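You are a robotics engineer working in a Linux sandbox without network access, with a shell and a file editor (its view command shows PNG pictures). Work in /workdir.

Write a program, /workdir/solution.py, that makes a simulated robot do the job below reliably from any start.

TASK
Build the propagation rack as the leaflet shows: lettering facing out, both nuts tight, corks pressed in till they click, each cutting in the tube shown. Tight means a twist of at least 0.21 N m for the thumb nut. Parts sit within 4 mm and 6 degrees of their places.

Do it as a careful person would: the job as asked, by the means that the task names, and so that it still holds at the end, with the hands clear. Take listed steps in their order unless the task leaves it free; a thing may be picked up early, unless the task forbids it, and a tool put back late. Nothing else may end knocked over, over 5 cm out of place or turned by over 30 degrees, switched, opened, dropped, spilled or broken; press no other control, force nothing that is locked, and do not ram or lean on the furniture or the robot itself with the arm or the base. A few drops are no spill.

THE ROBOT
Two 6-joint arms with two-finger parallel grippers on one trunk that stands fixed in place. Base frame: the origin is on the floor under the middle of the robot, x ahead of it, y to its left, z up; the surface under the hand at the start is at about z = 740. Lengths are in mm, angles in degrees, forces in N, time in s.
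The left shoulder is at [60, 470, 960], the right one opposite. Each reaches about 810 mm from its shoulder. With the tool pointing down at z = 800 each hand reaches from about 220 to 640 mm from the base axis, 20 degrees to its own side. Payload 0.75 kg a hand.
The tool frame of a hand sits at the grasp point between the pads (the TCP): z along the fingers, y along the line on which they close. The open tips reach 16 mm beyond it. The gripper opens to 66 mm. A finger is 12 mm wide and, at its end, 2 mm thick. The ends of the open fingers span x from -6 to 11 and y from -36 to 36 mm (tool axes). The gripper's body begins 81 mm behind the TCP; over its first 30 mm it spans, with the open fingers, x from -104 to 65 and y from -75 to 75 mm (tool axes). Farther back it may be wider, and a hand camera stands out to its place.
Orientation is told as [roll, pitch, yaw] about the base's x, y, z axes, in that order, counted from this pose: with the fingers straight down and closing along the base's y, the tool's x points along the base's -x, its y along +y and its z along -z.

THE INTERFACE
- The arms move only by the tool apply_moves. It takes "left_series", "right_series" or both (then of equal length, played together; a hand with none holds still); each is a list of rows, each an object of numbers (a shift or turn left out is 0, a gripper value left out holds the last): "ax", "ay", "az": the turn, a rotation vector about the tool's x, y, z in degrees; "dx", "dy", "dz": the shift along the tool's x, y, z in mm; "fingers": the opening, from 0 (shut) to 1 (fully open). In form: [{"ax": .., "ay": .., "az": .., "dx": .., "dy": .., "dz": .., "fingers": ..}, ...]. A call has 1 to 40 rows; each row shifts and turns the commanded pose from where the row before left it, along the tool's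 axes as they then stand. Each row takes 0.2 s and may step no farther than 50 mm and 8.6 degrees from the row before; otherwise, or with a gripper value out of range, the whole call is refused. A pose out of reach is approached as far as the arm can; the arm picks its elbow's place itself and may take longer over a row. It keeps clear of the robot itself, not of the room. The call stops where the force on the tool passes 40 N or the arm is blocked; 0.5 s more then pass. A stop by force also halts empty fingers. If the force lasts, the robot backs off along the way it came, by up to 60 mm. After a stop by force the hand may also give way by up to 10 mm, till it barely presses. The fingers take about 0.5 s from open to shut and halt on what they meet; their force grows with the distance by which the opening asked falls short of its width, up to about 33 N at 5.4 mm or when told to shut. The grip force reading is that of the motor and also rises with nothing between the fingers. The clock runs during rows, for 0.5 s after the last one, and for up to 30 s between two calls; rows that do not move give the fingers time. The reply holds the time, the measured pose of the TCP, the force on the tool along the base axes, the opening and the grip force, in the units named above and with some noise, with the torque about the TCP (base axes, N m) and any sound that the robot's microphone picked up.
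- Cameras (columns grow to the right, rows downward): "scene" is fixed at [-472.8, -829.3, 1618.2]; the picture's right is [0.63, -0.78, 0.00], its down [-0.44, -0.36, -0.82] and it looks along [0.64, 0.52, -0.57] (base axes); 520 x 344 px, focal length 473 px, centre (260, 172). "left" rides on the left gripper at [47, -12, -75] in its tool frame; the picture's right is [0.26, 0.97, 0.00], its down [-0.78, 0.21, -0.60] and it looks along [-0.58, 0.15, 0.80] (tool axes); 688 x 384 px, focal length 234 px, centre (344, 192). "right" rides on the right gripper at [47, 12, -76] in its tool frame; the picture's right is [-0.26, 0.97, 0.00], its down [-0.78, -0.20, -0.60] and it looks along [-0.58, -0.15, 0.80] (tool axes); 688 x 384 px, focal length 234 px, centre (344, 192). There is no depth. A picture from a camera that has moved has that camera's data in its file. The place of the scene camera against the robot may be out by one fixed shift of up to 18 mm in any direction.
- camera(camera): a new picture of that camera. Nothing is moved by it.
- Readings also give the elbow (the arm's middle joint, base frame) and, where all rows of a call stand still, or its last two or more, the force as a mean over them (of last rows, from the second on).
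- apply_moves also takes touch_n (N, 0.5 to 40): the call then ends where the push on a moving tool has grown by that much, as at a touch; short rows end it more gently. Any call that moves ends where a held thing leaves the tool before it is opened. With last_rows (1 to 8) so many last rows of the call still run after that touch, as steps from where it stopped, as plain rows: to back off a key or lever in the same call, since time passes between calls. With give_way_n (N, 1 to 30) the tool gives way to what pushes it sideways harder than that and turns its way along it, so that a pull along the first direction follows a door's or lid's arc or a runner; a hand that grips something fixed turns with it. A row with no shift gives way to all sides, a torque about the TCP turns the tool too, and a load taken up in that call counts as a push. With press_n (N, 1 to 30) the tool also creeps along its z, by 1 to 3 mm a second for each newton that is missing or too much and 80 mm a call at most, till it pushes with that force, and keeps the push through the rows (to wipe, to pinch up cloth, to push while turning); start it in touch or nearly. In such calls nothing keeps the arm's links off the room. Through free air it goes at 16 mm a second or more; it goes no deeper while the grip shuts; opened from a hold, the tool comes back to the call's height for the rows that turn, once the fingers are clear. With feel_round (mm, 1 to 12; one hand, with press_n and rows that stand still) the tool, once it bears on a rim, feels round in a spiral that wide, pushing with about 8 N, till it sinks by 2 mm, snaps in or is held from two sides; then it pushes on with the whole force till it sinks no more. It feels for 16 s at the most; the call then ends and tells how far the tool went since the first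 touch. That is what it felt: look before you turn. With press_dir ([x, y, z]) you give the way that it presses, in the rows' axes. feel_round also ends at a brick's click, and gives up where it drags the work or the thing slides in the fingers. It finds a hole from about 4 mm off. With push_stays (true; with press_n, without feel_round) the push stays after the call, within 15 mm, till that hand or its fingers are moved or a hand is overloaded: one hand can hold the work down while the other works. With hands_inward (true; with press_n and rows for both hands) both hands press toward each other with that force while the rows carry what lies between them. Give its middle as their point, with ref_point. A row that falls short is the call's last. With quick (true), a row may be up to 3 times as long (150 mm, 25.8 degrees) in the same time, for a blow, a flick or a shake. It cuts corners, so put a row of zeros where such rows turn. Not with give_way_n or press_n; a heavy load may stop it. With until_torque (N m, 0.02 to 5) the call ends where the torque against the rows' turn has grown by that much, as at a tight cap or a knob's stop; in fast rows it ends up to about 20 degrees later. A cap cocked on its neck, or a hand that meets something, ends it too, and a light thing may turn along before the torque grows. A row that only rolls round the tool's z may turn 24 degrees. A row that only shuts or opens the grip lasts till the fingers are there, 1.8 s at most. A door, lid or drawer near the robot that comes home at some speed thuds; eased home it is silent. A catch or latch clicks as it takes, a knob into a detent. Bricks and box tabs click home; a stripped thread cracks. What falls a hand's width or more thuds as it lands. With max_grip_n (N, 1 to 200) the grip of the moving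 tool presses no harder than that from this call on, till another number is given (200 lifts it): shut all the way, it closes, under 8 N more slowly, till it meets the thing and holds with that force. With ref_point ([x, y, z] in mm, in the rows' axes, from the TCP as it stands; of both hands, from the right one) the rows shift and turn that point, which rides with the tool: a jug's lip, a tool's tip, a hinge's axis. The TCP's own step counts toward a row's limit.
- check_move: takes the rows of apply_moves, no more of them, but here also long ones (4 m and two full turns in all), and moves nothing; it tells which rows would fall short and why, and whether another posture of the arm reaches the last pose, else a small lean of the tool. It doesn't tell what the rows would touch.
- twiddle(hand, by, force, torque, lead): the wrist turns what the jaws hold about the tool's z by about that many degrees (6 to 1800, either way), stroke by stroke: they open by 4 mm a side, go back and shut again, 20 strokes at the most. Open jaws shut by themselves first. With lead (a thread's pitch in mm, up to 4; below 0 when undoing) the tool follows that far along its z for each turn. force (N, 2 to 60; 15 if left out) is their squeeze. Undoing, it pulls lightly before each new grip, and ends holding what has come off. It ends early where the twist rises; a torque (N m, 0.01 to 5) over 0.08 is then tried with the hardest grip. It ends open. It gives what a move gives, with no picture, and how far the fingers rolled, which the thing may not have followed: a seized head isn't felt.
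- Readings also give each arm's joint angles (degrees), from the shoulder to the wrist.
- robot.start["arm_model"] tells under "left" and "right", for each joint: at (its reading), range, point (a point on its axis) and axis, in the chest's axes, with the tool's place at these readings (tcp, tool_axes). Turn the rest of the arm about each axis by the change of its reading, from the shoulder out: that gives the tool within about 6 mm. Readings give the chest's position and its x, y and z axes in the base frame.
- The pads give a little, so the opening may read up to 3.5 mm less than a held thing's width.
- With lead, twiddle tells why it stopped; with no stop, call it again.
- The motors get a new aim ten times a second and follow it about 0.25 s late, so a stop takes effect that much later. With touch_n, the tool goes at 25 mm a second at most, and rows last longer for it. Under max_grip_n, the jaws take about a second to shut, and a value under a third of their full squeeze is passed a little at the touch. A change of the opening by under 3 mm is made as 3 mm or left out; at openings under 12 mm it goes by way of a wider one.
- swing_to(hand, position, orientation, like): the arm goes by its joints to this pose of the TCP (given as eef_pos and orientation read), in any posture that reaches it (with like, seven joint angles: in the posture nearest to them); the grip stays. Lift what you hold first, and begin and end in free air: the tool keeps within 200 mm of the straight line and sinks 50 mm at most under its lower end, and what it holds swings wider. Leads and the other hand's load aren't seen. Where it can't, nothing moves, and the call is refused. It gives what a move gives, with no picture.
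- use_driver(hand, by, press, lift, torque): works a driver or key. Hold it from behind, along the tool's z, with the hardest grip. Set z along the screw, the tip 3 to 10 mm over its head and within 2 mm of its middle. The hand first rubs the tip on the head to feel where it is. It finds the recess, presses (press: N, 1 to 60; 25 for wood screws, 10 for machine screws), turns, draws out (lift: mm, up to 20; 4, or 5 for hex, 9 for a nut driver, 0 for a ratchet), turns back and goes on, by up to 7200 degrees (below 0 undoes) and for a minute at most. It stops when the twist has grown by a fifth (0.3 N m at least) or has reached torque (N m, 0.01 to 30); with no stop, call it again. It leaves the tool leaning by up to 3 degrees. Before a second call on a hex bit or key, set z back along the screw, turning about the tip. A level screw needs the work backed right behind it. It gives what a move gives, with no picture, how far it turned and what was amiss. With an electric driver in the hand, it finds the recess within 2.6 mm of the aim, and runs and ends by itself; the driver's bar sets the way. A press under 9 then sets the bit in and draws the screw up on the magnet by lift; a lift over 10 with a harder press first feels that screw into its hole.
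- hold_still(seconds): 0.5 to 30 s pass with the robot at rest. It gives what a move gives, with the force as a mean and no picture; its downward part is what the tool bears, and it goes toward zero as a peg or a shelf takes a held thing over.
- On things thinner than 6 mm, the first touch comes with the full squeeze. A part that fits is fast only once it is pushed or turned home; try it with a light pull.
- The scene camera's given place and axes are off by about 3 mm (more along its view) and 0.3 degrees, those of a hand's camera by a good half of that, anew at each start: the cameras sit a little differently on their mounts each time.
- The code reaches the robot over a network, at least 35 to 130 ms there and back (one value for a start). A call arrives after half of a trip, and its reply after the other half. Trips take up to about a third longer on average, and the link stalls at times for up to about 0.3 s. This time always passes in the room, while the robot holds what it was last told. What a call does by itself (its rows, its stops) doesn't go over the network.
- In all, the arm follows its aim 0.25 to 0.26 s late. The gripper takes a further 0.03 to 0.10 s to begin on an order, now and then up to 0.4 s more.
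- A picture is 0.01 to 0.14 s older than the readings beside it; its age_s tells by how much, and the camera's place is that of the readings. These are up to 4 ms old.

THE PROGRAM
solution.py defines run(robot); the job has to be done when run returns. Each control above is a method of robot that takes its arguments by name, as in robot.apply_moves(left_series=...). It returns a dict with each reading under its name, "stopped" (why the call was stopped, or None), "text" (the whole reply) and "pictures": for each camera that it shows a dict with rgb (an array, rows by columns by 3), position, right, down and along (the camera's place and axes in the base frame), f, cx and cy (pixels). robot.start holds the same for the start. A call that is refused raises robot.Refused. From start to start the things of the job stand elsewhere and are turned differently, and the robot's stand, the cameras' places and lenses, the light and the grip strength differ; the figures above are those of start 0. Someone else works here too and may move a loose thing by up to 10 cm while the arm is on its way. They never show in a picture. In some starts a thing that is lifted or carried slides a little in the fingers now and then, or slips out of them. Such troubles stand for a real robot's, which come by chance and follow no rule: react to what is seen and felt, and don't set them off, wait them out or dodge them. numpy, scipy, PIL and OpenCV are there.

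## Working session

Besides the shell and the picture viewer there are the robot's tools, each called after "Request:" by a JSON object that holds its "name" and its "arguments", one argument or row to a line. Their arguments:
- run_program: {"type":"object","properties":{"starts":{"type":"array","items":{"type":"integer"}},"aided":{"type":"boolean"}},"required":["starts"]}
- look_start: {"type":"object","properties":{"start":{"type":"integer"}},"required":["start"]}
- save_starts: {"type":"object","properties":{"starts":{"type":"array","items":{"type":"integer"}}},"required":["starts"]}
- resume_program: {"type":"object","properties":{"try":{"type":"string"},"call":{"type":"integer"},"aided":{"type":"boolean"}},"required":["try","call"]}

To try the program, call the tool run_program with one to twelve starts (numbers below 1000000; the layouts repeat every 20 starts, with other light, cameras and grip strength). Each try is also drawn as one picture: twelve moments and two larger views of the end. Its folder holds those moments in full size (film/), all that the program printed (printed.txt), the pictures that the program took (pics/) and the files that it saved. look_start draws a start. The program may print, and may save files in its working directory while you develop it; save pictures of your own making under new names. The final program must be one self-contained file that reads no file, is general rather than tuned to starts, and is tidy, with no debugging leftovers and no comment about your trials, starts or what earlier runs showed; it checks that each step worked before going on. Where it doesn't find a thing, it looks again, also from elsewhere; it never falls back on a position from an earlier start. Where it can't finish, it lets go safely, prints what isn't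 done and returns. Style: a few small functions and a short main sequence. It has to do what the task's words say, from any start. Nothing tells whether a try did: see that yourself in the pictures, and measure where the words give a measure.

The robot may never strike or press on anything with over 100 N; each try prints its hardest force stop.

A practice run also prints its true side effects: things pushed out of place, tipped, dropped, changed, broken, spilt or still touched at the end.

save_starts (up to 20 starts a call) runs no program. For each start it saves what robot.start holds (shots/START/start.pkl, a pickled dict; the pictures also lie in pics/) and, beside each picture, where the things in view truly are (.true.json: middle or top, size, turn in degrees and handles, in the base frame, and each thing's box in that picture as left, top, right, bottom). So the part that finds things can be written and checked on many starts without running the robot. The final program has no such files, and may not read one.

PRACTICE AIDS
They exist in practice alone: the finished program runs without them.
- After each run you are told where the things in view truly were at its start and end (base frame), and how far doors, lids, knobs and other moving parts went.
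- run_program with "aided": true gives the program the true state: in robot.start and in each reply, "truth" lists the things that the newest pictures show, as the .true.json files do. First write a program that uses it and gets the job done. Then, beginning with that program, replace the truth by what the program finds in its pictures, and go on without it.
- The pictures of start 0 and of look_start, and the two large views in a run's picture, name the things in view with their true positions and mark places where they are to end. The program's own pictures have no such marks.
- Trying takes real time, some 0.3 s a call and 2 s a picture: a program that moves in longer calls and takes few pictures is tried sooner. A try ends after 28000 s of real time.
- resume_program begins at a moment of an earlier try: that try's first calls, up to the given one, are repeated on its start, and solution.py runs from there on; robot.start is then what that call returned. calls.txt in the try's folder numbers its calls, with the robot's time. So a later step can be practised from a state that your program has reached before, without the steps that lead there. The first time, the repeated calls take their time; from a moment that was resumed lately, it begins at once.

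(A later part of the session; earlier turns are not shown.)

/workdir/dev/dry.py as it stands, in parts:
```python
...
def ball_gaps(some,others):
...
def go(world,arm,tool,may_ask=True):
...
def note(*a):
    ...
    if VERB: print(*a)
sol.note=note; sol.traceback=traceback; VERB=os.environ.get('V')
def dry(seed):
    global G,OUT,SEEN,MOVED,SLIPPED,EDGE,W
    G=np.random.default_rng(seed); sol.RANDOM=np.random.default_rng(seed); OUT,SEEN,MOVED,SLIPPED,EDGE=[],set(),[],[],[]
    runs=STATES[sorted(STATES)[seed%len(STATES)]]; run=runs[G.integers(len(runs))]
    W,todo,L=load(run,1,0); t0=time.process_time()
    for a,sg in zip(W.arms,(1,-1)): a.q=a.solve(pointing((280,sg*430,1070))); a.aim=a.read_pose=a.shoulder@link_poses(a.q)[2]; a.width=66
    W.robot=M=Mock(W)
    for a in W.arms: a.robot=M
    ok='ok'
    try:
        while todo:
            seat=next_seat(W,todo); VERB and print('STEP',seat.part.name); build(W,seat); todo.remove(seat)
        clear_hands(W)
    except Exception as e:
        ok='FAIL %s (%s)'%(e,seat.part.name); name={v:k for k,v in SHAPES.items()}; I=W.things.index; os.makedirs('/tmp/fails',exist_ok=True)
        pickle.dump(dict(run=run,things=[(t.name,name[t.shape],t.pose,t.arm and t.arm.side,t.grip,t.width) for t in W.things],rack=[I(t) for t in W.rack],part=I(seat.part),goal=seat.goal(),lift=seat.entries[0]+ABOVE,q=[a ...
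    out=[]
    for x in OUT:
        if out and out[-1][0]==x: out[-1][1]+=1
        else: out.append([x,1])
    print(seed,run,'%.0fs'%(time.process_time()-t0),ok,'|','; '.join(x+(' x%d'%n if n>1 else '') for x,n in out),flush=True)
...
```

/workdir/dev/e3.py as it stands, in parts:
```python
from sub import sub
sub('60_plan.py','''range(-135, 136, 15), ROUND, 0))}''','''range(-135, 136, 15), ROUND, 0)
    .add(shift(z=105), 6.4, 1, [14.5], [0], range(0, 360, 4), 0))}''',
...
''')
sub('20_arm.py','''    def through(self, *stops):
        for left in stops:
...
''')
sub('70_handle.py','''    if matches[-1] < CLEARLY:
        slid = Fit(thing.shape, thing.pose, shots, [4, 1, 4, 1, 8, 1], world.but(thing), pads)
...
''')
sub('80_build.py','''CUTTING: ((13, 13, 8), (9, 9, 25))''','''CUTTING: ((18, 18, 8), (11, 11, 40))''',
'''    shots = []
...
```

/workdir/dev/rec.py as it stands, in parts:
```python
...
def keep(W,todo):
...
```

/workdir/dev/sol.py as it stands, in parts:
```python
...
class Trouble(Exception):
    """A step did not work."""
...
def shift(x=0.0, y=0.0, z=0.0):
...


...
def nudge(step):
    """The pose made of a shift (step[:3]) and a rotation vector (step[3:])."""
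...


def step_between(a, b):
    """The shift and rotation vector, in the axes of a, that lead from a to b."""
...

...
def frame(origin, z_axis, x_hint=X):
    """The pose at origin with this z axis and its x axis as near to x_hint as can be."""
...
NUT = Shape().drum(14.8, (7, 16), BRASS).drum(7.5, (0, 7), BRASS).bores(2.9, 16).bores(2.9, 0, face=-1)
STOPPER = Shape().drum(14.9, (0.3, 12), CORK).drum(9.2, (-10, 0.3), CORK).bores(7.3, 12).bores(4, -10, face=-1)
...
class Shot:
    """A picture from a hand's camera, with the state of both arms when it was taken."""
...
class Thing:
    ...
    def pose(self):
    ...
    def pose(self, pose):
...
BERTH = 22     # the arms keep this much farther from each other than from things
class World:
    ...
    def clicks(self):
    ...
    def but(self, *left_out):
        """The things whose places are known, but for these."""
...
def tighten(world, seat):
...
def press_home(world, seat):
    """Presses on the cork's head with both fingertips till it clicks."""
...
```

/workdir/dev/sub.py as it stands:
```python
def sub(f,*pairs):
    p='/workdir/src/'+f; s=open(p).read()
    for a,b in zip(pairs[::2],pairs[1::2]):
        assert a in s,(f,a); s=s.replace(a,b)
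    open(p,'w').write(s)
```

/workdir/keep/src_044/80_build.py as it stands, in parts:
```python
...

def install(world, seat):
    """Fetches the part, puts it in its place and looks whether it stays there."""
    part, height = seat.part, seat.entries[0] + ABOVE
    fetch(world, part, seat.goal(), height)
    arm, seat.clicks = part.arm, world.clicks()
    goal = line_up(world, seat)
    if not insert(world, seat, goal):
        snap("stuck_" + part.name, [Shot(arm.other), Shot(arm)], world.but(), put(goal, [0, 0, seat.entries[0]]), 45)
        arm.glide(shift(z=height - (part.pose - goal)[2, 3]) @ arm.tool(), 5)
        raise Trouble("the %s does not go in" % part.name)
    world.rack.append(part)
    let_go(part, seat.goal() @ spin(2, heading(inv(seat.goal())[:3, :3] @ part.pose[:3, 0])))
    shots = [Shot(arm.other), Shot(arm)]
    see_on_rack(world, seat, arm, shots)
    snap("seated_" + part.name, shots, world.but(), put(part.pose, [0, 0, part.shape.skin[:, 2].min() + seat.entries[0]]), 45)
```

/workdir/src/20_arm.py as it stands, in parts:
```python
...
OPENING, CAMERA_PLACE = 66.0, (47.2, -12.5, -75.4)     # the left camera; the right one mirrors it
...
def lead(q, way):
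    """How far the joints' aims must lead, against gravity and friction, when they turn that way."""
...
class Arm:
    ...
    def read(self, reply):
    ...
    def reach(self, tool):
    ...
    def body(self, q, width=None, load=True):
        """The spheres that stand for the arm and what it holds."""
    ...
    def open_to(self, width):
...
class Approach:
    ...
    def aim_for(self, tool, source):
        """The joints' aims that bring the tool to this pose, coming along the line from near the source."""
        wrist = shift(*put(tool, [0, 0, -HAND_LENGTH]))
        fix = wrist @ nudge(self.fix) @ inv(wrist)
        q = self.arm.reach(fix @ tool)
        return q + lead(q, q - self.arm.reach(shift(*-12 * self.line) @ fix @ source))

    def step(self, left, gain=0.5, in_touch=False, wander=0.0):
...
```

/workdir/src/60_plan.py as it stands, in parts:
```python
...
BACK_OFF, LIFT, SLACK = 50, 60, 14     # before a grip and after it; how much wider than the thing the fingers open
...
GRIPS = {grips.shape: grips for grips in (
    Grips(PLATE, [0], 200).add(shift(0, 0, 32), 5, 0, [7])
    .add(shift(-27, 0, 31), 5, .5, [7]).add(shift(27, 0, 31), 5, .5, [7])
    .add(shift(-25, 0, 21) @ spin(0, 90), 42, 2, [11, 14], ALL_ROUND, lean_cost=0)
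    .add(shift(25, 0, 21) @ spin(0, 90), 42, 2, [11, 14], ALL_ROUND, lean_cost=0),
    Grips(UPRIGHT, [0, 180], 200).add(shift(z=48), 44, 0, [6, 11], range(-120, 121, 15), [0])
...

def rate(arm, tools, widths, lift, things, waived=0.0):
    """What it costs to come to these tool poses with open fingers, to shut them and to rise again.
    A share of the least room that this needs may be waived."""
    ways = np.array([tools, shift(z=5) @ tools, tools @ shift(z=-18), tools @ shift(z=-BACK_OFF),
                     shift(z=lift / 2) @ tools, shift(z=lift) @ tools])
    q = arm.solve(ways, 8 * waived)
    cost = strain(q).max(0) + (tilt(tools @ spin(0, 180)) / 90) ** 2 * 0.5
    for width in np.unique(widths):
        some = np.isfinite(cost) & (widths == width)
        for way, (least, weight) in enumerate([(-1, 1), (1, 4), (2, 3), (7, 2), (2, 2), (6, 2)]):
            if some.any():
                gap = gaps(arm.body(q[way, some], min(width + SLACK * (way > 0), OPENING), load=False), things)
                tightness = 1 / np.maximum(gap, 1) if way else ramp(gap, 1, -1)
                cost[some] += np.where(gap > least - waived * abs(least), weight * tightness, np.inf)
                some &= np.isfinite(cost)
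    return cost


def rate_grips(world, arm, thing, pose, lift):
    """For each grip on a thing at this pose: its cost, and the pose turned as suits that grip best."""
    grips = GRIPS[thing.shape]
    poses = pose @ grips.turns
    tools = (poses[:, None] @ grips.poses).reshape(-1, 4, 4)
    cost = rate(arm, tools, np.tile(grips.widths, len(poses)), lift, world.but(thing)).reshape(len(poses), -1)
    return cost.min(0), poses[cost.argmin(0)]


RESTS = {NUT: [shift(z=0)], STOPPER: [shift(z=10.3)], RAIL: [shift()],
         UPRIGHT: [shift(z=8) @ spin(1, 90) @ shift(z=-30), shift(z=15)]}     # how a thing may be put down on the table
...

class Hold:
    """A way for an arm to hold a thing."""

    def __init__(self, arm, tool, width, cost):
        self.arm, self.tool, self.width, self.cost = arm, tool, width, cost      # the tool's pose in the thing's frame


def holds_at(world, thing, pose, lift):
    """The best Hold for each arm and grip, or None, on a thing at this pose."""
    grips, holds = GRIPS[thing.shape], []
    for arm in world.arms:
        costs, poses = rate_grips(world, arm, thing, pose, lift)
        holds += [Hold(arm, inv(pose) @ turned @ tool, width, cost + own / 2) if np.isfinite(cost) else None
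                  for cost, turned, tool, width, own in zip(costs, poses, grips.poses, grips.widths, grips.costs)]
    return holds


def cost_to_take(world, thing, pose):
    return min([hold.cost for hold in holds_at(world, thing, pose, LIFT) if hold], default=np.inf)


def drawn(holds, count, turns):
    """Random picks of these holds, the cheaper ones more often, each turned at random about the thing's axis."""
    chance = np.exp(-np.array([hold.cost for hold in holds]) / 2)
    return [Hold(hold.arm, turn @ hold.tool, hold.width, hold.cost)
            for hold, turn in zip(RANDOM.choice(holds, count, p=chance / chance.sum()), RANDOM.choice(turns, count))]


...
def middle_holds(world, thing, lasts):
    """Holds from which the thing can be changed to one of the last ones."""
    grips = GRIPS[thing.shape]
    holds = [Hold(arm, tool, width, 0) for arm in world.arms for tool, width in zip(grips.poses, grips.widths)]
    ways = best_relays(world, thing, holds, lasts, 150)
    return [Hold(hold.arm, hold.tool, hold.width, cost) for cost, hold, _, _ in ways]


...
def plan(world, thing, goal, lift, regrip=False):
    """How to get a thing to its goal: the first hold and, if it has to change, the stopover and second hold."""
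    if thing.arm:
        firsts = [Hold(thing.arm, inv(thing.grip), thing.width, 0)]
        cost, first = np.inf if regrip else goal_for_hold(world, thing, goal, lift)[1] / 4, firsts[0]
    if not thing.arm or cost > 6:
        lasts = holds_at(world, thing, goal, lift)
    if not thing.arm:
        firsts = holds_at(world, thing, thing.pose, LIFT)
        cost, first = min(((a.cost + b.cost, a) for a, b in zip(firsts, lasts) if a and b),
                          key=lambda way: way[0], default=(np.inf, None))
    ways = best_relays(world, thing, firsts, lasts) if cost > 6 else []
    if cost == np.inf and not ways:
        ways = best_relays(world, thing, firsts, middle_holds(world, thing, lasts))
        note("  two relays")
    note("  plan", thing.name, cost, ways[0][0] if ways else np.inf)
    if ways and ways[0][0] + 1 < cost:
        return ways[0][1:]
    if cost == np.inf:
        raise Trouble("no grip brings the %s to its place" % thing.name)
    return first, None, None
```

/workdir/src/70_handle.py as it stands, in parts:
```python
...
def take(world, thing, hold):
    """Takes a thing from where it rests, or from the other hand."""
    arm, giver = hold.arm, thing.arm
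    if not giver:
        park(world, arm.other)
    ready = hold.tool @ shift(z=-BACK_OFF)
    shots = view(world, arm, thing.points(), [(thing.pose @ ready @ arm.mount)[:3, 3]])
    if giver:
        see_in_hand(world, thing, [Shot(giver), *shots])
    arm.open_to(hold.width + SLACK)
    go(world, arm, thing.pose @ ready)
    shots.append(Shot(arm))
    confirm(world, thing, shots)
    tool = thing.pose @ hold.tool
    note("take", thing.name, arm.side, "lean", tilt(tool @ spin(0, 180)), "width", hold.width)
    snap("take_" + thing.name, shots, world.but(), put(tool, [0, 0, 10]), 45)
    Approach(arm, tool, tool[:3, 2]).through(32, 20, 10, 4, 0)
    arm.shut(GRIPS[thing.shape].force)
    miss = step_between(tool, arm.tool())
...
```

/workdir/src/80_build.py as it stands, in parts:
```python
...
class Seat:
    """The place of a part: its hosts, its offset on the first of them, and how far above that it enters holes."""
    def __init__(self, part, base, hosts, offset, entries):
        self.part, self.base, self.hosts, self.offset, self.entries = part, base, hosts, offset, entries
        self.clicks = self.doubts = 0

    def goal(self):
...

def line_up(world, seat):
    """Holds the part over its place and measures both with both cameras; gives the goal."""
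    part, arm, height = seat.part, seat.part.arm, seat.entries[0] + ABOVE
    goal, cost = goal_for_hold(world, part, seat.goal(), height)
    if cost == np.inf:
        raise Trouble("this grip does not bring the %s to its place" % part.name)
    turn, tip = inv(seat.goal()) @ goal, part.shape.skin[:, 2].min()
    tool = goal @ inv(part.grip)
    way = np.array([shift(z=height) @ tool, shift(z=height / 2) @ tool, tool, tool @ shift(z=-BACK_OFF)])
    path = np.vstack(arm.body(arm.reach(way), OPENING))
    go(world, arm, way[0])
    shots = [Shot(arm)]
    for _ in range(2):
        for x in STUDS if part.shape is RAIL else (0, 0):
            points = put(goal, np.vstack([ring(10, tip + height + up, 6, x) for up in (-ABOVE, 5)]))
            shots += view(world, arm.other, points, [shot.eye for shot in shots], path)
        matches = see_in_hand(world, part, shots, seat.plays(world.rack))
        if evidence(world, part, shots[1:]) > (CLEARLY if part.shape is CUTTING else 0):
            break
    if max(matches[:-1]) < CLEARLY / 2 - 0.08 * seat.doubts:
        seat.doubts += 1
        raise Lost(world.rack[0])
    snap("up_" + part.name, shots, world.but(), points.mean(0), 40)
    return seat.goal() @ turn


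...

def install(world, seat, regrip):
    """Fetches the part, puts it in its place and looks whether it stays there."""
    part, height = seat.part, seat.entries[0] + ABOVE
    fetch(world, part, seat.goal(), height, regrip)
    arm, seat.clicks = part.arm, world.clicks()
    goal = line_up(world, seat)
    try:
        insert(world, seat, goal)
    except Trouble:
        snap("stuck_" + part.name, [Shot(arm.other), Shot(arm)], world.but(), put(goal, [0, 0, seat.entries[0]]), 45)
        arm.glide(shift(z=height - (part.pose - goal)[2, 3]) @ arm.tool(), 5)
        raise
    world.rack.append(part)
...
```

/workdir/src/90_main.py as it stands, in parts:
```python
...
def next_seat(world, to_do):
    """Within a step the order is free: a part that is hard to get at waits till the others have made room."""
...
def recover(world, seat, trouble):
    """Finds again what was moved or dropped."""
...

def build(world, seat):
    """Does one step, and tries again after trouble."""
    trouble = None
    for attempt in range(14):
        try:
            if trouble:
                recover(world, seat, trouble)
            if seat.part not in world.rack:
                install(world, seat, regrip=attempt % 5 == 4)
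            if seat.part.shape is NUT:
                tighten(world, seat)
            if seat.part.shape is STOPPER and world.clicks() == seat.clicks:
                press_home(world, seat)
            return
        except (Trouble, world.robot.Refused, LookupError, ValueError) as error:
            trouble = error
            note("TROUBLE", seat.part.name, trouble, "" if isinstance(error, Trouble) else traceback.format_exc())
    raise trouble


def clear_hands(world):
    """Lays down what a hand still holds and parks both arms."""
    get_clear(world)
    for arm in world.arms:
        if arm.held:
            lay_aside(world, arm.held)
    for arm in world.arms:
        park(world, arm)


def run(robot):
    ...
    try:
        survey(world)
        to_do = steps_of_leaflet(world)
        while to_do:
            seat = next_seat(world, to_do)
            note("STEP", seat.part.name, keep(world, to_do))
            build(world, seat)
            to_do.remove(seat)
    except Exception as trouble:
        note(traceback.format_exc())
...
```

```bash
cd /workdir/dev; cat > /tmp/e6.py <<'EOF'
from sub import sub
sub('20_arm.py',
'''        q = self.arm.reach(fix @ tool)
        return q + lead(q, q - self.arm.reach(shift(*-12 * self.line) @ fix @ source))
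''',
'''        q, back = self.arm.reach(fix @ tool), step_between(fix @ tool, shift(*-12 * self.line) @ fix @ source)
        return q + lead(q, 10 * (q - self.arm.reach(fix @ tool @ nudge(back / 10))))
''')
sub('60_plan.py',
'''def rate(arm, tools, widths, lift, things, waived=0.0):''',
'''def rate(arm, tools, widths, lift, things, waived=0.0, slack=SLACK):''',
'''min(width + SLACK * (way > 0), OPENING)''', '''min(width + slack * (way > 0), OPENING)''',
'''def rate_grips(world, arm, thing, pose, lift):
    """For each grip on a thing at this pose: its cost, and the pose turned as suits that grip best."""
    grips = GRIPS[thing.shape]
    poses = pose @ grips.turns
    tools = (poses[:, None] @ grips.poses).reshape(-1, 4, 4)
    cost = rate(arm, tools, np.tile(grips.widths, len(poses)), lift, world.but(thing)).reshape(len(poses), -1)
    return cost.min(0), poses[cost.argmin(0)]


''', '',
'''class Hold:
    """A way for an arm to hold a thing."""

    def __init__(self, arm, tool, width, cost):
        self.arm, self.tool, self.width, self.cost = arm, tool, width, cost      # the tool's pose in the thing's frame


def holds_at(world, thing, pose, lift):
    """The best Hold for each arm and grip, or None, on a thing at this pose."""
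    grips, holds = GRIPS[thing.shape], []
    for arm in world.arms:
        costs, poses = rate_grips(world, arm, thing, pose, lift)
        holds += [Hold(arm, inv(pose) @ turned @ tool, width, cost + own / 2) if np.isfinite(cost) else None
                  for cost, turned, tool, width, own in zip(costs, poses, grips.poses, grips.widths, grips.costs)]
    return holds
''',
'''class Hold:
    """A way for an arm to hold a thing; `tool` is the tool's pose in the thing's frame."""

    def __init__(self, arm, tool, width, cost=0.0, slack=SLACK):
        self.arm, self.tool, self.width, self.cost, self.slack = arm, tool, width, cost, slack


def holds_at(world, thing, pose, lift, waived=0.0, slack=SLACK):
    """For each arm and grip, turned about the thing as suits it best: the Hold on a thing at this pose, or None."""
    grips, holds = GRIPS[thing.shape], []
    tools, widths = (pose @ grips.turns[:, None] @ grips.poses).reshape(-1, 4, 4), np.tile(grips.widths, len(grips.turns))
    for arm in world.arms:
        costs = rate(arm, tools, widths, lift, world.but(thing), waived, slack).reshape(len(grips.turns), -1)
        best = zip(grips.turns[costs.argmin(0)] @ grips.poses, grips.widths, costs.min(0) + grips.costs / 2)
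        holds += [Hold(arm, tool, width, cost, slack) if cost < np.inf else None for tool, width, cost in best]
    return holds


def holds_at_rest(world, thing):
    """The Holds on a thing where it is; in a narrow place the fingers open less and may brush what is there."""
    for waived, slack in ((0, SLACK), (0.7, 8), (1.3, 5.5)):
        holds = holds_at(world, thing, thing.pose, LIFT, waived, slack)
        if any(holds):
            break
    return holds
''',
'''    return [Hold(hold.arm, turn @ hold.tool, hold.width, hold.cost)
''',
'''    return [Hold(hold.arm, turn @ hold.tool, hold.width, hold.cost, hold.slack)
''',
'''Hold(arm, tool, width, 0) for arm''', '''Hold(arm, tool, width) for arm''',
'''Hold(thing.arm, inv(thing.grip), thing.width, 0)''', '''Hold(thing.arm, inv(thing.grip), thing.width)''',
'''        firsts = holds_at(world, thing, thing.pose, LIFT)
''', '''        firsts = holds_at_rest(world, thing)
''')
sub('70_handle.py', '''    arm.open_to(hold.width + SLACK)
    go(world, arm, thing.pose @ ready)''', '''    arm.open_to(hold.width + hold.slack)
    go(world, arm, thing.pose @ ready)''')
sub('80_build.py',
'''        self.clicks = self.doubts = 0
''', '''        self.clicks = self.doubts = self.failures = 0
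''',
'''def line_up(world, seat):
''',
'''def swept(part, goal, height):
    """The spheres that the arm fills while it lowers the part from this height, lets go and backs off."""
    tool = goal @ inv(part.grip)
    way = np.array([shift(z=height) @ tool, shift(z=height / 2) @ tool, tool, tool @ shift(z=-BACK_OFF)])
    return np.vstack(part.arm.body(part.arm.reach(way), OPENING))


def line_up(world, seat):
''',
'''    tool = goal @ inv(part.grip)
    way = np.array([shift(z=height) @ tool, shift(z=height / 2) @ tool, tool, tool @ shift(z=-BACK_OFF)])
    path = np.vstack(arm.body(arm.reach(way), OPENING))
    go(world, arm, way[0])
    shots = [Shot(arm)]
''',
'''    go(world, arm, shift(z=height) @ goal @ inv(part.grip))
    shots, path = [Shot(arm)], swept(part, goal, height)
''',
'''    return seat.goal() @ turn
''',
'''    goal = seat.goal() @ turn
    cost = rate(arm, np.array([goal @ inv(part.grip)]), np.array([part.width]), height, world.but(part), 0.9)
    if cost == np.inf or ball_gaps(swept(part, goal, height), arm.other.body(arm.other.q)) < BERTH - 6:
        raise Trouble("the %s has slid too far in the fingers" % part.name)
    return goal
''',
'''def install(world, seat, regrip):''', '''def install(world, seat):''',
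'''height, regrip)''', '''height, regrip=seat.failures % 5 == 4)''')
s=open('../src/90_main.py').read()
a=s.index('def build(world, seat):'); b=s.index('def clear_hands')
s=s[:a]+'''def build(world, seat):
    if seat.part not in world.rack:
        install(world, seat)
    if seat.part.shape is NUT:
        tighten(world, seat)
    if seat.part.shape is STOPPER and world.clicks() == seat.clicks:
        press_home(world, seat)


def work_through(world, to_do):
    """Fills the seats one by one; after trouble it looks what has happened and tries again."""
    seat, trouble = to_do[0], None
    while to_do:
        try:
            if trouble:
                recover(world, seat, trouble)
            if not (trouble and (seat.part.arm or seat.part in world.rack)):
                seat = next_seat(world, to_do)
            note("STEP", seat.part.name, keep(world, to_do)) if not trouble else note("AGAIN", seat.part.name)
            build(world, seat)
            to_do.remove(seat)
            trouble = None
        except (Trouble, world.robot.Refused, LookupError, ValueError) as error:
            trouble, seat.failures = error, seat.failures + 1
            note("TROUBLE", seat.part.name, trouble, "" if isinstance(error, Trouble) else traceback.format_exc())
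            if seat.failures == 14:
                raise


'''+s[b:]
s=s.replace('''        while to_do:
            seat = next_seat(world, to_do)
            note("STEP", seat.part.name, keep(world, to_do))
            build(world, seat)
            to_do.remove(seat)
''','''        work_through(world, to_do)
''')
open('../src/90_main.py','w').write(s)
s=open('dry.py').read()
s=s.replace('''        while todo:
            seat=next_seat(W,todo); VERB and print('STEP',seat.part.name); build(W,seat); todo.remove(seat)
''','''        work_through(W,todo)
''').replace("    except Exception as e:\n        ok=","    except Exception as e:\n        seat=max(todo,key=lambda s:s.failures) if todo else Seat(W.things[-1],W.rack[0],[W.rack[0]],(0,0,0),[0])\n        ok=").replace("sol.note=note;","sol.keep=lambda *a:''; sol.note=note;")
open('dry.py','w').write(s)
EOF
PYTHONPATH=.:$PYTHONPATH python3 /tmp/e6.py; cd ..; python3 dev/build.py -; cd dev; export OMP_NUM_THREADS=1 OPENBLAS_NUM_THREADS=1; (timeout 570 python3 dry.py 100 120 .12 .04 > /tmp/d1.txt 2>&1 &); timeout 570 python3 dry.py 120 140 .12 .04 > /tmp/d2.txt 2>&1; cat /tmp/d1.txt /tmp/d2.txt | grep '!\|@\|FAIL\|rror' | sed 's/(moved [a-z ]*)\( x[0-9]\)\?;\? \?//g' | cut -c1-500
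```

```text
2232 lines
102 041_start402 31s ok | edge -79@travel<go<fetch<work_through; (slid cork); (slip purple cutting [455. -50. 772.])
105 036_start205 37s ok | (slip thumb nut [ 340. -143.  749.]); (slid cork); !cork: the cork has slid too far in the fingers [install<build<work_through] 
110 040_start310 50s ok | !purple cutting: this grip does not bring the purple cutting to its place [install<build<work_through] ; (slid white cutting)
111 041_start411 28s ok | hand-platform -3@take<fetch<work_through; (slid pink cutting); !pink cutting: the pink cutting has slid too far in the fingers [install<build<work_through] 
114 036_start214 24s ok | (slid upright); (slid thumb nut); !thumb nut: the left arm cannot reach there [__init__<put_down<fetch<install] ; (slid cork); hand-platform -3@rake<fetch<work_through
116 036_start216 31s ok | (slip thumb nut [ 392. -321.  758.]); (slid cork); !cork: the cork has slid too far in the fingers [install<build<work_through] ; (slid purple cutting)
122 044_start502 27s ok | edge -110@travel<go<fetch<work_through; (slid tube); (slid cork)
124 044_start504 31s ok | (slid upright); (slip cork [419. -14. 759.]); (slid cork); !pink cutting: the pink cutting has slid too far in the fingers [install<build<work_through] ; (slip pink cutting [407.   2. 747.]); (slid pink cutting)
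126 040_start306 43s ok | (slid tube); !tube: the tube has slid too far in the fingers [install<build<work_through] ; !pink cutting: the right arm finds no clear way [go<fetch<install<build]  x2
131 041_start411 26s ok | hand-platform -3@take<fetch<work_through; edge -67@travel<go<line_up<work_through
134 041_start414 25s ok | (slid tube); (slip white cutting [514. -26. 772.]); hand-platform -3@rake<fetch<work_through
135 041_start415 13s FAIL no grip brings the upright to its place (upright) | (slip upright [ 498. -221.  762.]); !upright: no grip brings the upright to its place [fetch<install<build<work_through]  x12
```

```bash
cd /workdir; awk 'length>120 {print FILENAME": "FNR": "length}' src/*.py | head -20; python3 dev/t_unused.py; wc -l src/*.py; ls keep runs | head -100
```

```text
src/40_fit.py: 140: 162
src/50_find.py: 165: 144
src/60_plan.py: 96: 122
src/80_build.py: 136: 126
src/90_main.py: 19: 139
unused import sys
unused restore
long edge_clues 40
long route 35
long guess 35
long search 33
unused local keep {'n'}
unused local slim {'s'}
unused attr sure_of_aim
['snap", "click"))', 'note("    settled", self.left(), s', 'note("    stop", left, miss, np.de', 'note("   push", depth, arm.force, ', 'keep = meet & (abs(misses(values))', 'keep], rays[keep]', 'note("  together", "".join("\\n    ', 'keep this much farther from each o', 'note("fit", thing.name, put(best.p', 'note("leaves", np.array(suits))', 'note("lettering", size, np.array([', 'snap("closer_" + thing.name, shots', 'note("  two relays")', 'note("  plan", thing.name, cost, w', 'snap("lost_" + thing.name, shots, ', 'note("take", thing.name, arm.side,', 'snap("take_" + thing.name, shots, ', 'note("  shut", miss, arm.width)', 'note("  slid?", slid.step, slid.ma', 'note("  down", step_between(pose, ', 'note("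  rake", now, cost)', 'note("  raked", step_between(tools', 'note("  on rack", part.name, seat.', 'snap("amiss_" + part.name, shots, ', 'snap("up_" + part.name, shots, wor', 'note("  worked", way.left(), stall', 'snap("in_" + part.name, shots, wor', 'note("  entered", seat.miss(), mat', 'snap("stuck_" + part.name, [Shot(a', 'snap("seated_" + part.name, shots,', 'note("    turn", end, twist, arm.w', 'note("stroke", len(tools) * ARC_ST', 'note("FOUND", "".join("\\n   %s %s ', 'note("STEP", seat.part.name, keep(', 'note("AGAIN", seat.part.name)', 'note("TROUBLE", seat.part.name, tr', 'traceback.format_exc())', 'note(traceback.format_exc())', 'note(traceback.format_exc())', 'traceback,os,sys', 'traceback.format_exc()); print(tracebac', 'snap(tag,shots,things,at,mm=40):', "snap',exist_ok=True)", "snap/%03d_%s.png'%(SNAPS[0],tag.re", 'note(*a): say(*[np.round(x,2) if i', 'keep(W,todo):']
   101 src/00_head.py
    91 src/10_solids.py
   118 src/15_shapes.py
   229 src/20_arm.py
   151 src/30_calib.py
   163 src/40_fit.py
   140 src/45_world.py
   208 src/50_find.py
    53 src/55_survey.py
   126 src/56_all.py
   213 src/60_plan.py
   169 src/70_handle.py
   136 src/80_build.py
    89 src/85_nuts.py
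    27 src/86_corks.py
   129 src/90_main.py
  2143 total
keep:
src_040
src_041
src_041pre
src_044

runs:
002_start0
003_start0
004_start0
004_start13
005_start3
006_start3
007_start0
008_start0
008_start1
008_start2
008_start3
008_start4
008_start5
008_start6
008_start7
008_start8
008_start9
009_start10
009_start11
009_start12
009_start13
009_start14
009_start15
009_start16
009_start17
009_start18
009_start19
010_start0
011_start0
011_start7
012_start0
012_start7
013_start0
013_start27
013_start45
014_start0
014_start7
015_start0
015_start7
016_start0
016_start7
017_start0
017_start7
018_start0
018_start7
019_start7
020_start20
020_start7
021_start7
022_start7
023_start7
024_start7
025_start7
026_start7
027_start7
028_start7
029_start7
030_start7
031_start7
032_start7
033_start21
033_start23
034_start101
034_start102
034_start104
034_start105
034_start108
034_start109
034_start111
034_start114
034_start116
034_start119
035_start109
035_start116
036_start201
036_start202
036_start204
036_start205
036_start208
036_start211
036_start213
036_start214
036_start215
036_start216
036_start217
036_start219
037_start14
038_start34
038_start54
039_start219
039_start220
039_start221
039_start223
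```

```bash
cd /workdir; cat src/90_main.py src/80_build.py
```

```text
# ---------------------------------------------------------------- the job

PARTS = [("base", BASE, 1), ("parts tray", PARTS_TRAY, 1), ("plant tray", PLANT_TRAY, 1), ("name plate", PLATE, 1),
         ("upright", UPRIGHT, 2), ("rail", RAIL, 1), ("thumb nut", NUT, 2), ("tube", TUBE, 4), ("cork", STOPPER, 4),
         *[(name, CUTTING, 1) for name in LEAVES]]


def survey(world):
    """Calibrates the arms and finds every thing."""
    shots = look_round(world)
    world.add("leaflet", LEAFLET, leaflet_pose(calibrate(world.arms, shots)))
    for name, shape, count in PARTS:
        for _ in range(count):
            world.add(name, shape)
    world.rack = world.of(BASE)
    found = find_missing(world, shots)
    level(world, shots)
    find_all(world, found)
    note("FOUND", "".join("\n   %s %s %.0f %.2f" % (t.name, t.points().mean(0).round(), tilt(t.pose), t.margin) for t in world.things[2:]))


def steps_of_leaflet(world):
    """All seats, in the leaflet's order.  Within a step, the arm that brings the parts begins at its far end."""
    base, plate, rail = world.of(BASE) + world.of(PLATE) + world.of(RAIL)
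    way = -1 if base.pose[1, 0] > 0 else 1      # through the base's holes from the robot's left to its right
    uprights, nuts, tubes, corks = [sorted(world.of(shape), key=lambda part: -part.pose[1, 3])
                                    for shape in (UPRIGHT, NUT, TUBE, STOPPER)]
    return ([Seat(plate, base, [base], (0, -36, -16), [16])]
            + [Seat(upright, base, [base], (x, 12, 0), [15]) for upright, x in zip(uprights, STUDS[::way])][::-1]
            + [Seat(rail, base, uprights, None, [22])]
            + [Seat(nut, base, [upright], (0, 0, 78), [4]) for nut, upright in zip(nuts, uprights)]
            + [Seat(tube, base, [base], (x, 12, -15), [87, 15]) for tube, x in zip(tubes, SOCKETS[::way])]
            + [Seat(cork, base, [tube], (0, 0, 111), [10.3]) for cork, tube in zip(corks, tubes)][::-1]
            + [Seat(cutting, base, [cork], (0, 0, -106), [118, 7])
               for cutting, cork in zip(world.of(CUTTING)[::way], corks)])


def next_seat(world, to_do):
    """Within a step the order is free: a part that is hard to get at waits till the others have made room."""
    step, costs = [seat for seat in to_do if seat.part.shape is to_do[0].part.shape], []
    for seat in step:
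        costs.append(cost_to_take(world, seat.part, seat.part.pose))
        if costs[-1] < 4:
            break
    return step[np.argmin(costs)]


def get_clear(world):
    """After trouble: notes what has fallen from a hand, and draws both hands back from whatever they are near."""
    fallen = []
    for arm in world.arms:
        thing = arm.held
        if thing and not holding(arm, thing.width):
            thing.rest, thing.arm, arm.held = shift(z=TABLE - thing.points()[:, 2].min()) @ thing.pose, None, None
            fallen.append(thing)
        arm.settle(arm.q)
        if (room_for(arm, arm.q, world.but(*fallen)) < [15 if arm.held else 4, 4 - BERTH]).any():
            if not arm.held:
                arm.open_to(arm.width + SLACK / 2)
            arm.glide((shift(z=30) @ arm.tool() if arm.held else arm.tool() @ shift(z=-30)), 4)
    return fallen


def recover(world, seat, trouble):
    """Finds again what was moved or dropped."""
    for thing in {*get_clear(world), trouble.thing if isinstance(trouble, Lost) else seat.part}:
        if thing.pose is not None and not thing.arm:
            look_closer(world, thing)
    find_all(world, [])
    if seat.part in world.rack:
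        world.rack.remove(seat.part)
    if not seat.part.arm and seat.filled():
        world.rack.append(seat.part)


def build(world, seat):
    if seat.part not in world.rack:
        install(world, seat)
    if seat.part.shape is NUT:
        tighten(world, seat)
    if seat.part.shape is STOPPER and world.clicks() == seat.clicks:
        press_home(world, seat)


def work_through(world, to_do):
    """Fills the seats one by one; after trouble it looks what has happened and tries again."""
    seat, trouble = to_do[0], None
    while to_do:
        try:
            if trouble:
                recover(world, seat, trouble)
            if not (trouble and (seat.part.arm or seat.part in world.rack)):
                seat = next_seat(world, to_do)
            note("STEP", seat.part.name, keep(world, to_do)) if not trouble else note("AGAIN", seat.part.name)
            build(world, seat)
            to_do.remove(seat)
            trouble = None
        except (Trouble, world.robot.Refused, LookupError, ValueError) as error:
            trouble, seat.failures = error, seat.failures + 1
            note("TROUBLE", seat.part.name, trouble, "" if isinstance(error, Trouble) else traceback.format_exc())
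            if seat.failures == 14:
                raise


def clear_hands(world):
    """Lays down what a hand still holds and parks both arms."""
    get_clear(world)
    for arm in world.arms:
        if arm.held:
            lay_aside(world, arm.held)
    for arm in world.arms:
        park(world, arm)


def run(robot):
    world, to_do = World(robot), None
    try:
        survey(world)
        to_do = steps_of_leaflet(world)
        work_through(world, to_do)
    except Exception as trouble:
        note(traceback.format_exc())
        left = ", ".join(seat.part.name for seat in to_do) if to_do else "all steps"
        print("Stopped, as %s. Not done: %s." % (trouble, left))
    try:
        clear_hands(world)
    except Exception as trouble:
        note(traceback.format_exc())
        print("The hands are not clear: %s." % trouble)
# ---------------------------------------------------------------- putting the parts in their places

ABOVE = 20     # a part is lined up this far above its hole


class Seat:
    """The place of a part: its hosts, its offset on the first of them, and how far above that it enters holes."""

    def __init__(self, part, base, hosts, offset, entries):
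        self.part, self.base, self.hosts, self.offset, self.entries = part, base, hosts, offset, entries
        self.clicks = self.doubts = self.failures = 0

    def goal(self):
        if self.part.shape is RAIL:
            a, b = [put(upright.pose, [0, 0, 60]) for upright in self.hosts]
            return frame((a + b) / 2, Z, b - a)
        return frame(put(self.hosts[0].pose, self.offset), Z, self.base.pose[:3, 0])

    def plays(self, rack, loose=1.0):
        """What may have moved since it was last seen: the rack as a whole, and a host on it."""
        rail = [part for part in rack if part.shape is RAIL]
        return [(rack, rack[0].pose, [1.5, 1.5, 1, .15, .15, .5])] + [
            ([host], host.pose, loose * np.array([.5, .5, .3, .4, .4, .5 * (host.shape is UPRIGHT) + .1]))
            for host in rail + self.hosts if host is not rack[0]]

    def miss(self):
        """How the part's pose differs from the goal."""
        steps = [step_between(goal, self.part.pose) for goal in self.goal() @ GRIPS[self.part.shape].turns]
        return min(steps, key=lambda step: abs(step[5]))

    def filled(self):
        """Whether the part is in its place; a nut moves down its stud, and a cutting leans in its tube."""
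        limits = {NUT: (6, 6, 10, 10, 10, 180), CUTTING: (18, 18, 8, 11, 11, 40), TUBE: (4, 4, 4, 5, 5, 180),
                  STOPPER: (4, 4, 4, 8, 8, 180)}.get(self.part.shape, (3.5, 3.5, 3.5, 5, 5, 5))
        return self.part.pose is not None and (abs(self.miss()) < limits).all()


def see_on_rack(world, seat, arm, shots, fast=False):
    """Corrects the poses of the rack and of a part on it; a part that is fast to the rack need not show itself."""
    part, loose = seat.part, 0.3 if fast else 1
    own = ((part.pose @ shift(z=118), [.7, .7, 1, 2.5, 2.5, 3]) if part.shape is CUTTING
           else (part.pose, [.5 * loose, .5 * loose, .7, .5 * loose, .5 * loose, .5]))
    matches = fit_together(world, arm, seat.plays(world.rack, loose) + [([part], *own)], shots)
    note("  on rack", part.name, seat.miss())
    if (max(matches) if fast else matches[-1]) < 0 or not seat.filled():
        snap("amiss_" + part.name, shots, world.but(), part.points().mean(0), 60)
        raise Lost(part)


def swept(part, goal, height):
    """The spheres that the arm fills while it lowers the part from this height, lets go and backs off."""
    tool = goal @ inv(part.grip)
    way = np.array([shift(z=height) @ tool, shift(z=height / 2) @ tool, tool, tool @ shift(z=-BACK_OFF)])
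    return np.vstack(part.arm.body(part.arm.reach(way), OPENING))


def line_up(world, seat):
    """Holds the part over its place and measures both with both cameras; gives the goal."""
    part, arm, height = seat.part, seat.part.arm, seat.entries[0] + ABOVE
    goal, cost = goal_for_hold(world, part, seat.goal(), height)
    if cost == np.inf:
        raise Trouble("this grip does not bring the %s to its place" % part.name)
    turn, tip = inv(seat.goal()) @ goal, part.shape.skin[:, 2].min()
    go(world, arm, shift(z=height) @ goal @ inv(part.grip))
    shots, path = [Shot(arm)], swept(part, goal, height)
    for _ in range(2):
        for x in STUDS if part.shape is RAIL else (0, 0):
            points = put(goal, np.vstack([ring(10, tip + height + up, 6, x) for up in (-ABOVE, 5)]))
            shots += view(world, arm.other, points, [shot.eye for shot in shots], path)
        matches = see_in_hand(world, part, shots, seat.plays(world.rack))
        if evidence(world, part, shots[1:]) > (CLEARLY if part.shape is CUTTING else 0):
            break
    if max(matches[:-1]) < CLEARLY / 2 - 0.08 * seat.doubts:
        seat.doubts += 1
        raise Lost(world.rack[0])
    snap("up_" + part.name, shots, world.but(), points.mean(0), 40)
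    goal = seat.goal() @ turn
    cost = rate(arm, np.array([goal @ inv(part.grip)]), np.array([part.width]), height, world.but(part), 0.9)
    if cost == np.inf or ball_gaps(swept(part, goal, height), arm.other.body(arm.other.q)) < BERTH - 6:
        raise Trouble("the %s has slid too far in the fingers" % part.name)
    return goal


def grope(way, depth, patience):
    """Goes down to this distance from the goal with a light touch, feeling about where the part catches."""
    lowest, stalls = way.left(), 0
    while lowest > depth and stalls < (patience if lowest > 2.5 else 2):
        way.step(lowest - 4 - stalls / 2, 0.5 if stalls else 0.25, True, 0.2 * stalls)
        lowest, stalls = (way.left(), 0) if way.left() < lowest - 1.2 else (lowest, stalls + 1)
    note("  worked", way.left(), stalls)
    return way.left()


def has_entered(world, seat):
    """Whether the pictures show the tip of a long part in its hole: it may have swung aside in the fingers."""
    part = seat.part
    shots = [Shot(part.arm), Shot(part.arm.other)]
    matches = see_in_hand(world, part, shots, seat.plays(world.rack))
    snap("in_" + part.name, shots, world.but(), part.pose[:3, 3], 45)
    note("  entered", seat.miss(), matches[-1])
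    return matches[-1] > -0.05 and norm(seat.miss()[:2]) < 8


def insert(world, seat, goal):
    """Lowers the part into its holes."""
    part = seat.part
    tip, breadth = put(part.grip, [0, 0, part.shape.skin[:, 2].min()]), max(np.ptp(part.shape.skin[:, 0]) / 2, 15)
    way = Approach(part.arm, goal @ inv(part.grip), -Z, tip, breadth)
    for entry in seat.entries:
        if not way.through(*np.arange(way.left() - 12, entry + 26, -12), *np.add(entry, [19, 13, 8, 5, 2.5])):
            raise Trouble("something is in the way of the %s" % part.name)
        if entry > 30 and not (grope(way, entry - 11, 14) < entry - 9 and has_entered(world, seat)):
            raise Trouble("the %s misses its hole" % part.name)
    if part.shape is NUT:
        start_thread(world, way, part)
    elif grope(way, -1, 14) > (10 if part.shape is TUBE else min(entry - 4, 4.5)):     # a tube slides home by itself
        raise Trouble("the %s does not go down" % part.name)


def install(world, seat):
    """Fetches the part, puts it in its place and looks whether it stays there."""
    part, height = seat.part, seat.entries[0] + ABOVE
    fetch(world, part, seat.goal(), height, regrip=seat.failures % 5 == 4)
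    arm, seat.clicks = part.arm, world.clicks()
    goal = line_up(world, seat)
    try:
        insert(world, seat, goal)
    except Trouble:
        snap("stuck_" + part.name, [Shot(arm.other), Shot(arm)], world.but(), put(goal, [0, 0, seat.entries[0]]), 45)
        arm.glide(shift(z=height - (part.pose - goal)[2, 3]) @ arm.tool(), 5)
        raise
    world.rack.append(part)
    let_go(part, seat.goal() @ spin(2, heading(inv(seat.goal())[:3, :3] @ part.pose[:3, 0])))
    shots = [Shot(arm.other), Shot(arm)]
    see_on_rack(world, seat, arm, shots)
    snap("seated_" + part.name, shots, world.but(), put(part.pose, [0, 0, part.shape.skin[:, 2].min() + seat.entries[0]]), 45)
```

```bash
cd /workdir; sed -n 140p src/40_fit.py; sed -n 165p src/50_find.py; sed -n 80,110p src/60_plan.py; cat dev/build.py
```

```text
    note("  together", "".join("\n     %s %s" % (getattr(m[0], "name", "shot"), t * sp) for (m, _, sp), t in zip(plays, total.reshape(-1, 6))), np.array(matches))
    note("fit", thing.name, put(best.pose, thing.shape.skin.mean(0)), tilt(best.pose), best.match, best.seen, np.array([f.match for f in fits]))
        leans = np.degrees(np.arccos(RANDOM.uniform(-1, 1, count)))
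        poses = poses @ spin(0, leans) @ spin(2, RANDOM.uniform(0, 360, count))
    poses[:, :3, 3] = RANDOM.uniform([front + 20, -90, 860], [front + 180, 90, 1000], (count, 3))
    return poses @ shift(*-shape.skin.mean(0))


class Hold:
    """A way for an arm to hold a thing; `tool` is the tool's pose in the thing's frame."""

    def __init__(self, arm, tool, width, cost=0.0, slack=SLACK):
        self.arm, self.tool, self.width, self.cost, self.slack = arm, tool, width, cost, slack


def holds_at(world, thing, pose, lift, waived=0.0, slack=SLACK):
    """For each arm and grip, turned about the thing as suits it best: the Hold on a thing at this pose, or None."""
    grips, holds = GRIPS[thing.shape], []
    tools, widths = (pose @ grips.turns[:, None] @ grips.poses).reshape(-1, 4, 4), np.tile(grips.widths, len(grips.turns))
    for arm in world.arms:
        costs = rate(arm, tools, widths, lift, world.but(thing), waived, slack).reshape(len(grips.turns), -1)
        best = zip(grips.turns[costs.argmin(0)] @ grips.poses, grips.widths, costs.min(0) + grips.costs / 2)
        holds += [Hold(arm, tool, width, cost, slack) if cost < np.inf else None for tool, width, cost in best]
    return holds


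def holds_at_rest(world, thing):
    """The Holds on a thing where it is; in a narrow place the fingers open less and may brush what is there."""
    for waived, slack in ((0, SLACK), (0.7, 8), (1.3, 5.5)):
        holds = holds_at(world, thing, thing.pose, LIFT, waived, slack)
        if any(holds):
            break
    return holds
"""build.py [dev-script...|-]: joins src/*.py into solution.py. With arguments: recorder + scripts appended. Without: note()/snap() lines stripped."""
import glob,sys,os,re
os.chdir('/workdir')
text=''.join(open(f).read().rstrip()+'\n\n\n' for f in sorted(glob.glob('src/*.py'))).rstrip()+'\n'
open('dev/sol.py','w').write(text+'\ndef note(*a): pass\ndef snap(*a): pass\n')
if len(sys.argv)>1:
    text+='\n\n'+open('dev/rec.py').read()
    for f in sys.argv[1:]:
        if f!='-': text+='\n'+open(f).read()
    text+='\nrun=recorded(run)\n'
else:
    text=re.sub(r'(?m)^\s*(note|snap)\(.*\n','',text)
open('solution.py','w').write(text)
print(text.count('\n'),'lines')
```

```bash
cd /workdir/dev; cat > /tmp/e1.py <<'EOF'
from sub import sub
sub('60_plan.py', '''    tools, widths = (pose @ grips.turns[:, None] @ grips.poses).reshape(-1, 4, 4), np.tile(grips.widths, len(grips.turns))
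''', '''    tools = (pose @ grips.turns[:, None] @ grips.poses).reshape(-1, 4, 4)
    widths = np.tile(grips.widths, len(grips.turns))
''')
EOF
PYTHONPATH=.:$PYTHONPATH python3 /tmp/e1.py; cd ..; python3 dev/build.py; python3 -c "import ast;ast.parse(open('solution.py').read())"; awk 'length>120' solution.py; grep -n "note\|snap(" solution.py; cp -r src keep/src_045; python3 dev/build.py -
```

```text
2129 lines
2053:    """After trouble: notes what has fallen from a hand, and draws both hands back from whatever they are near."""
2233 lines
```

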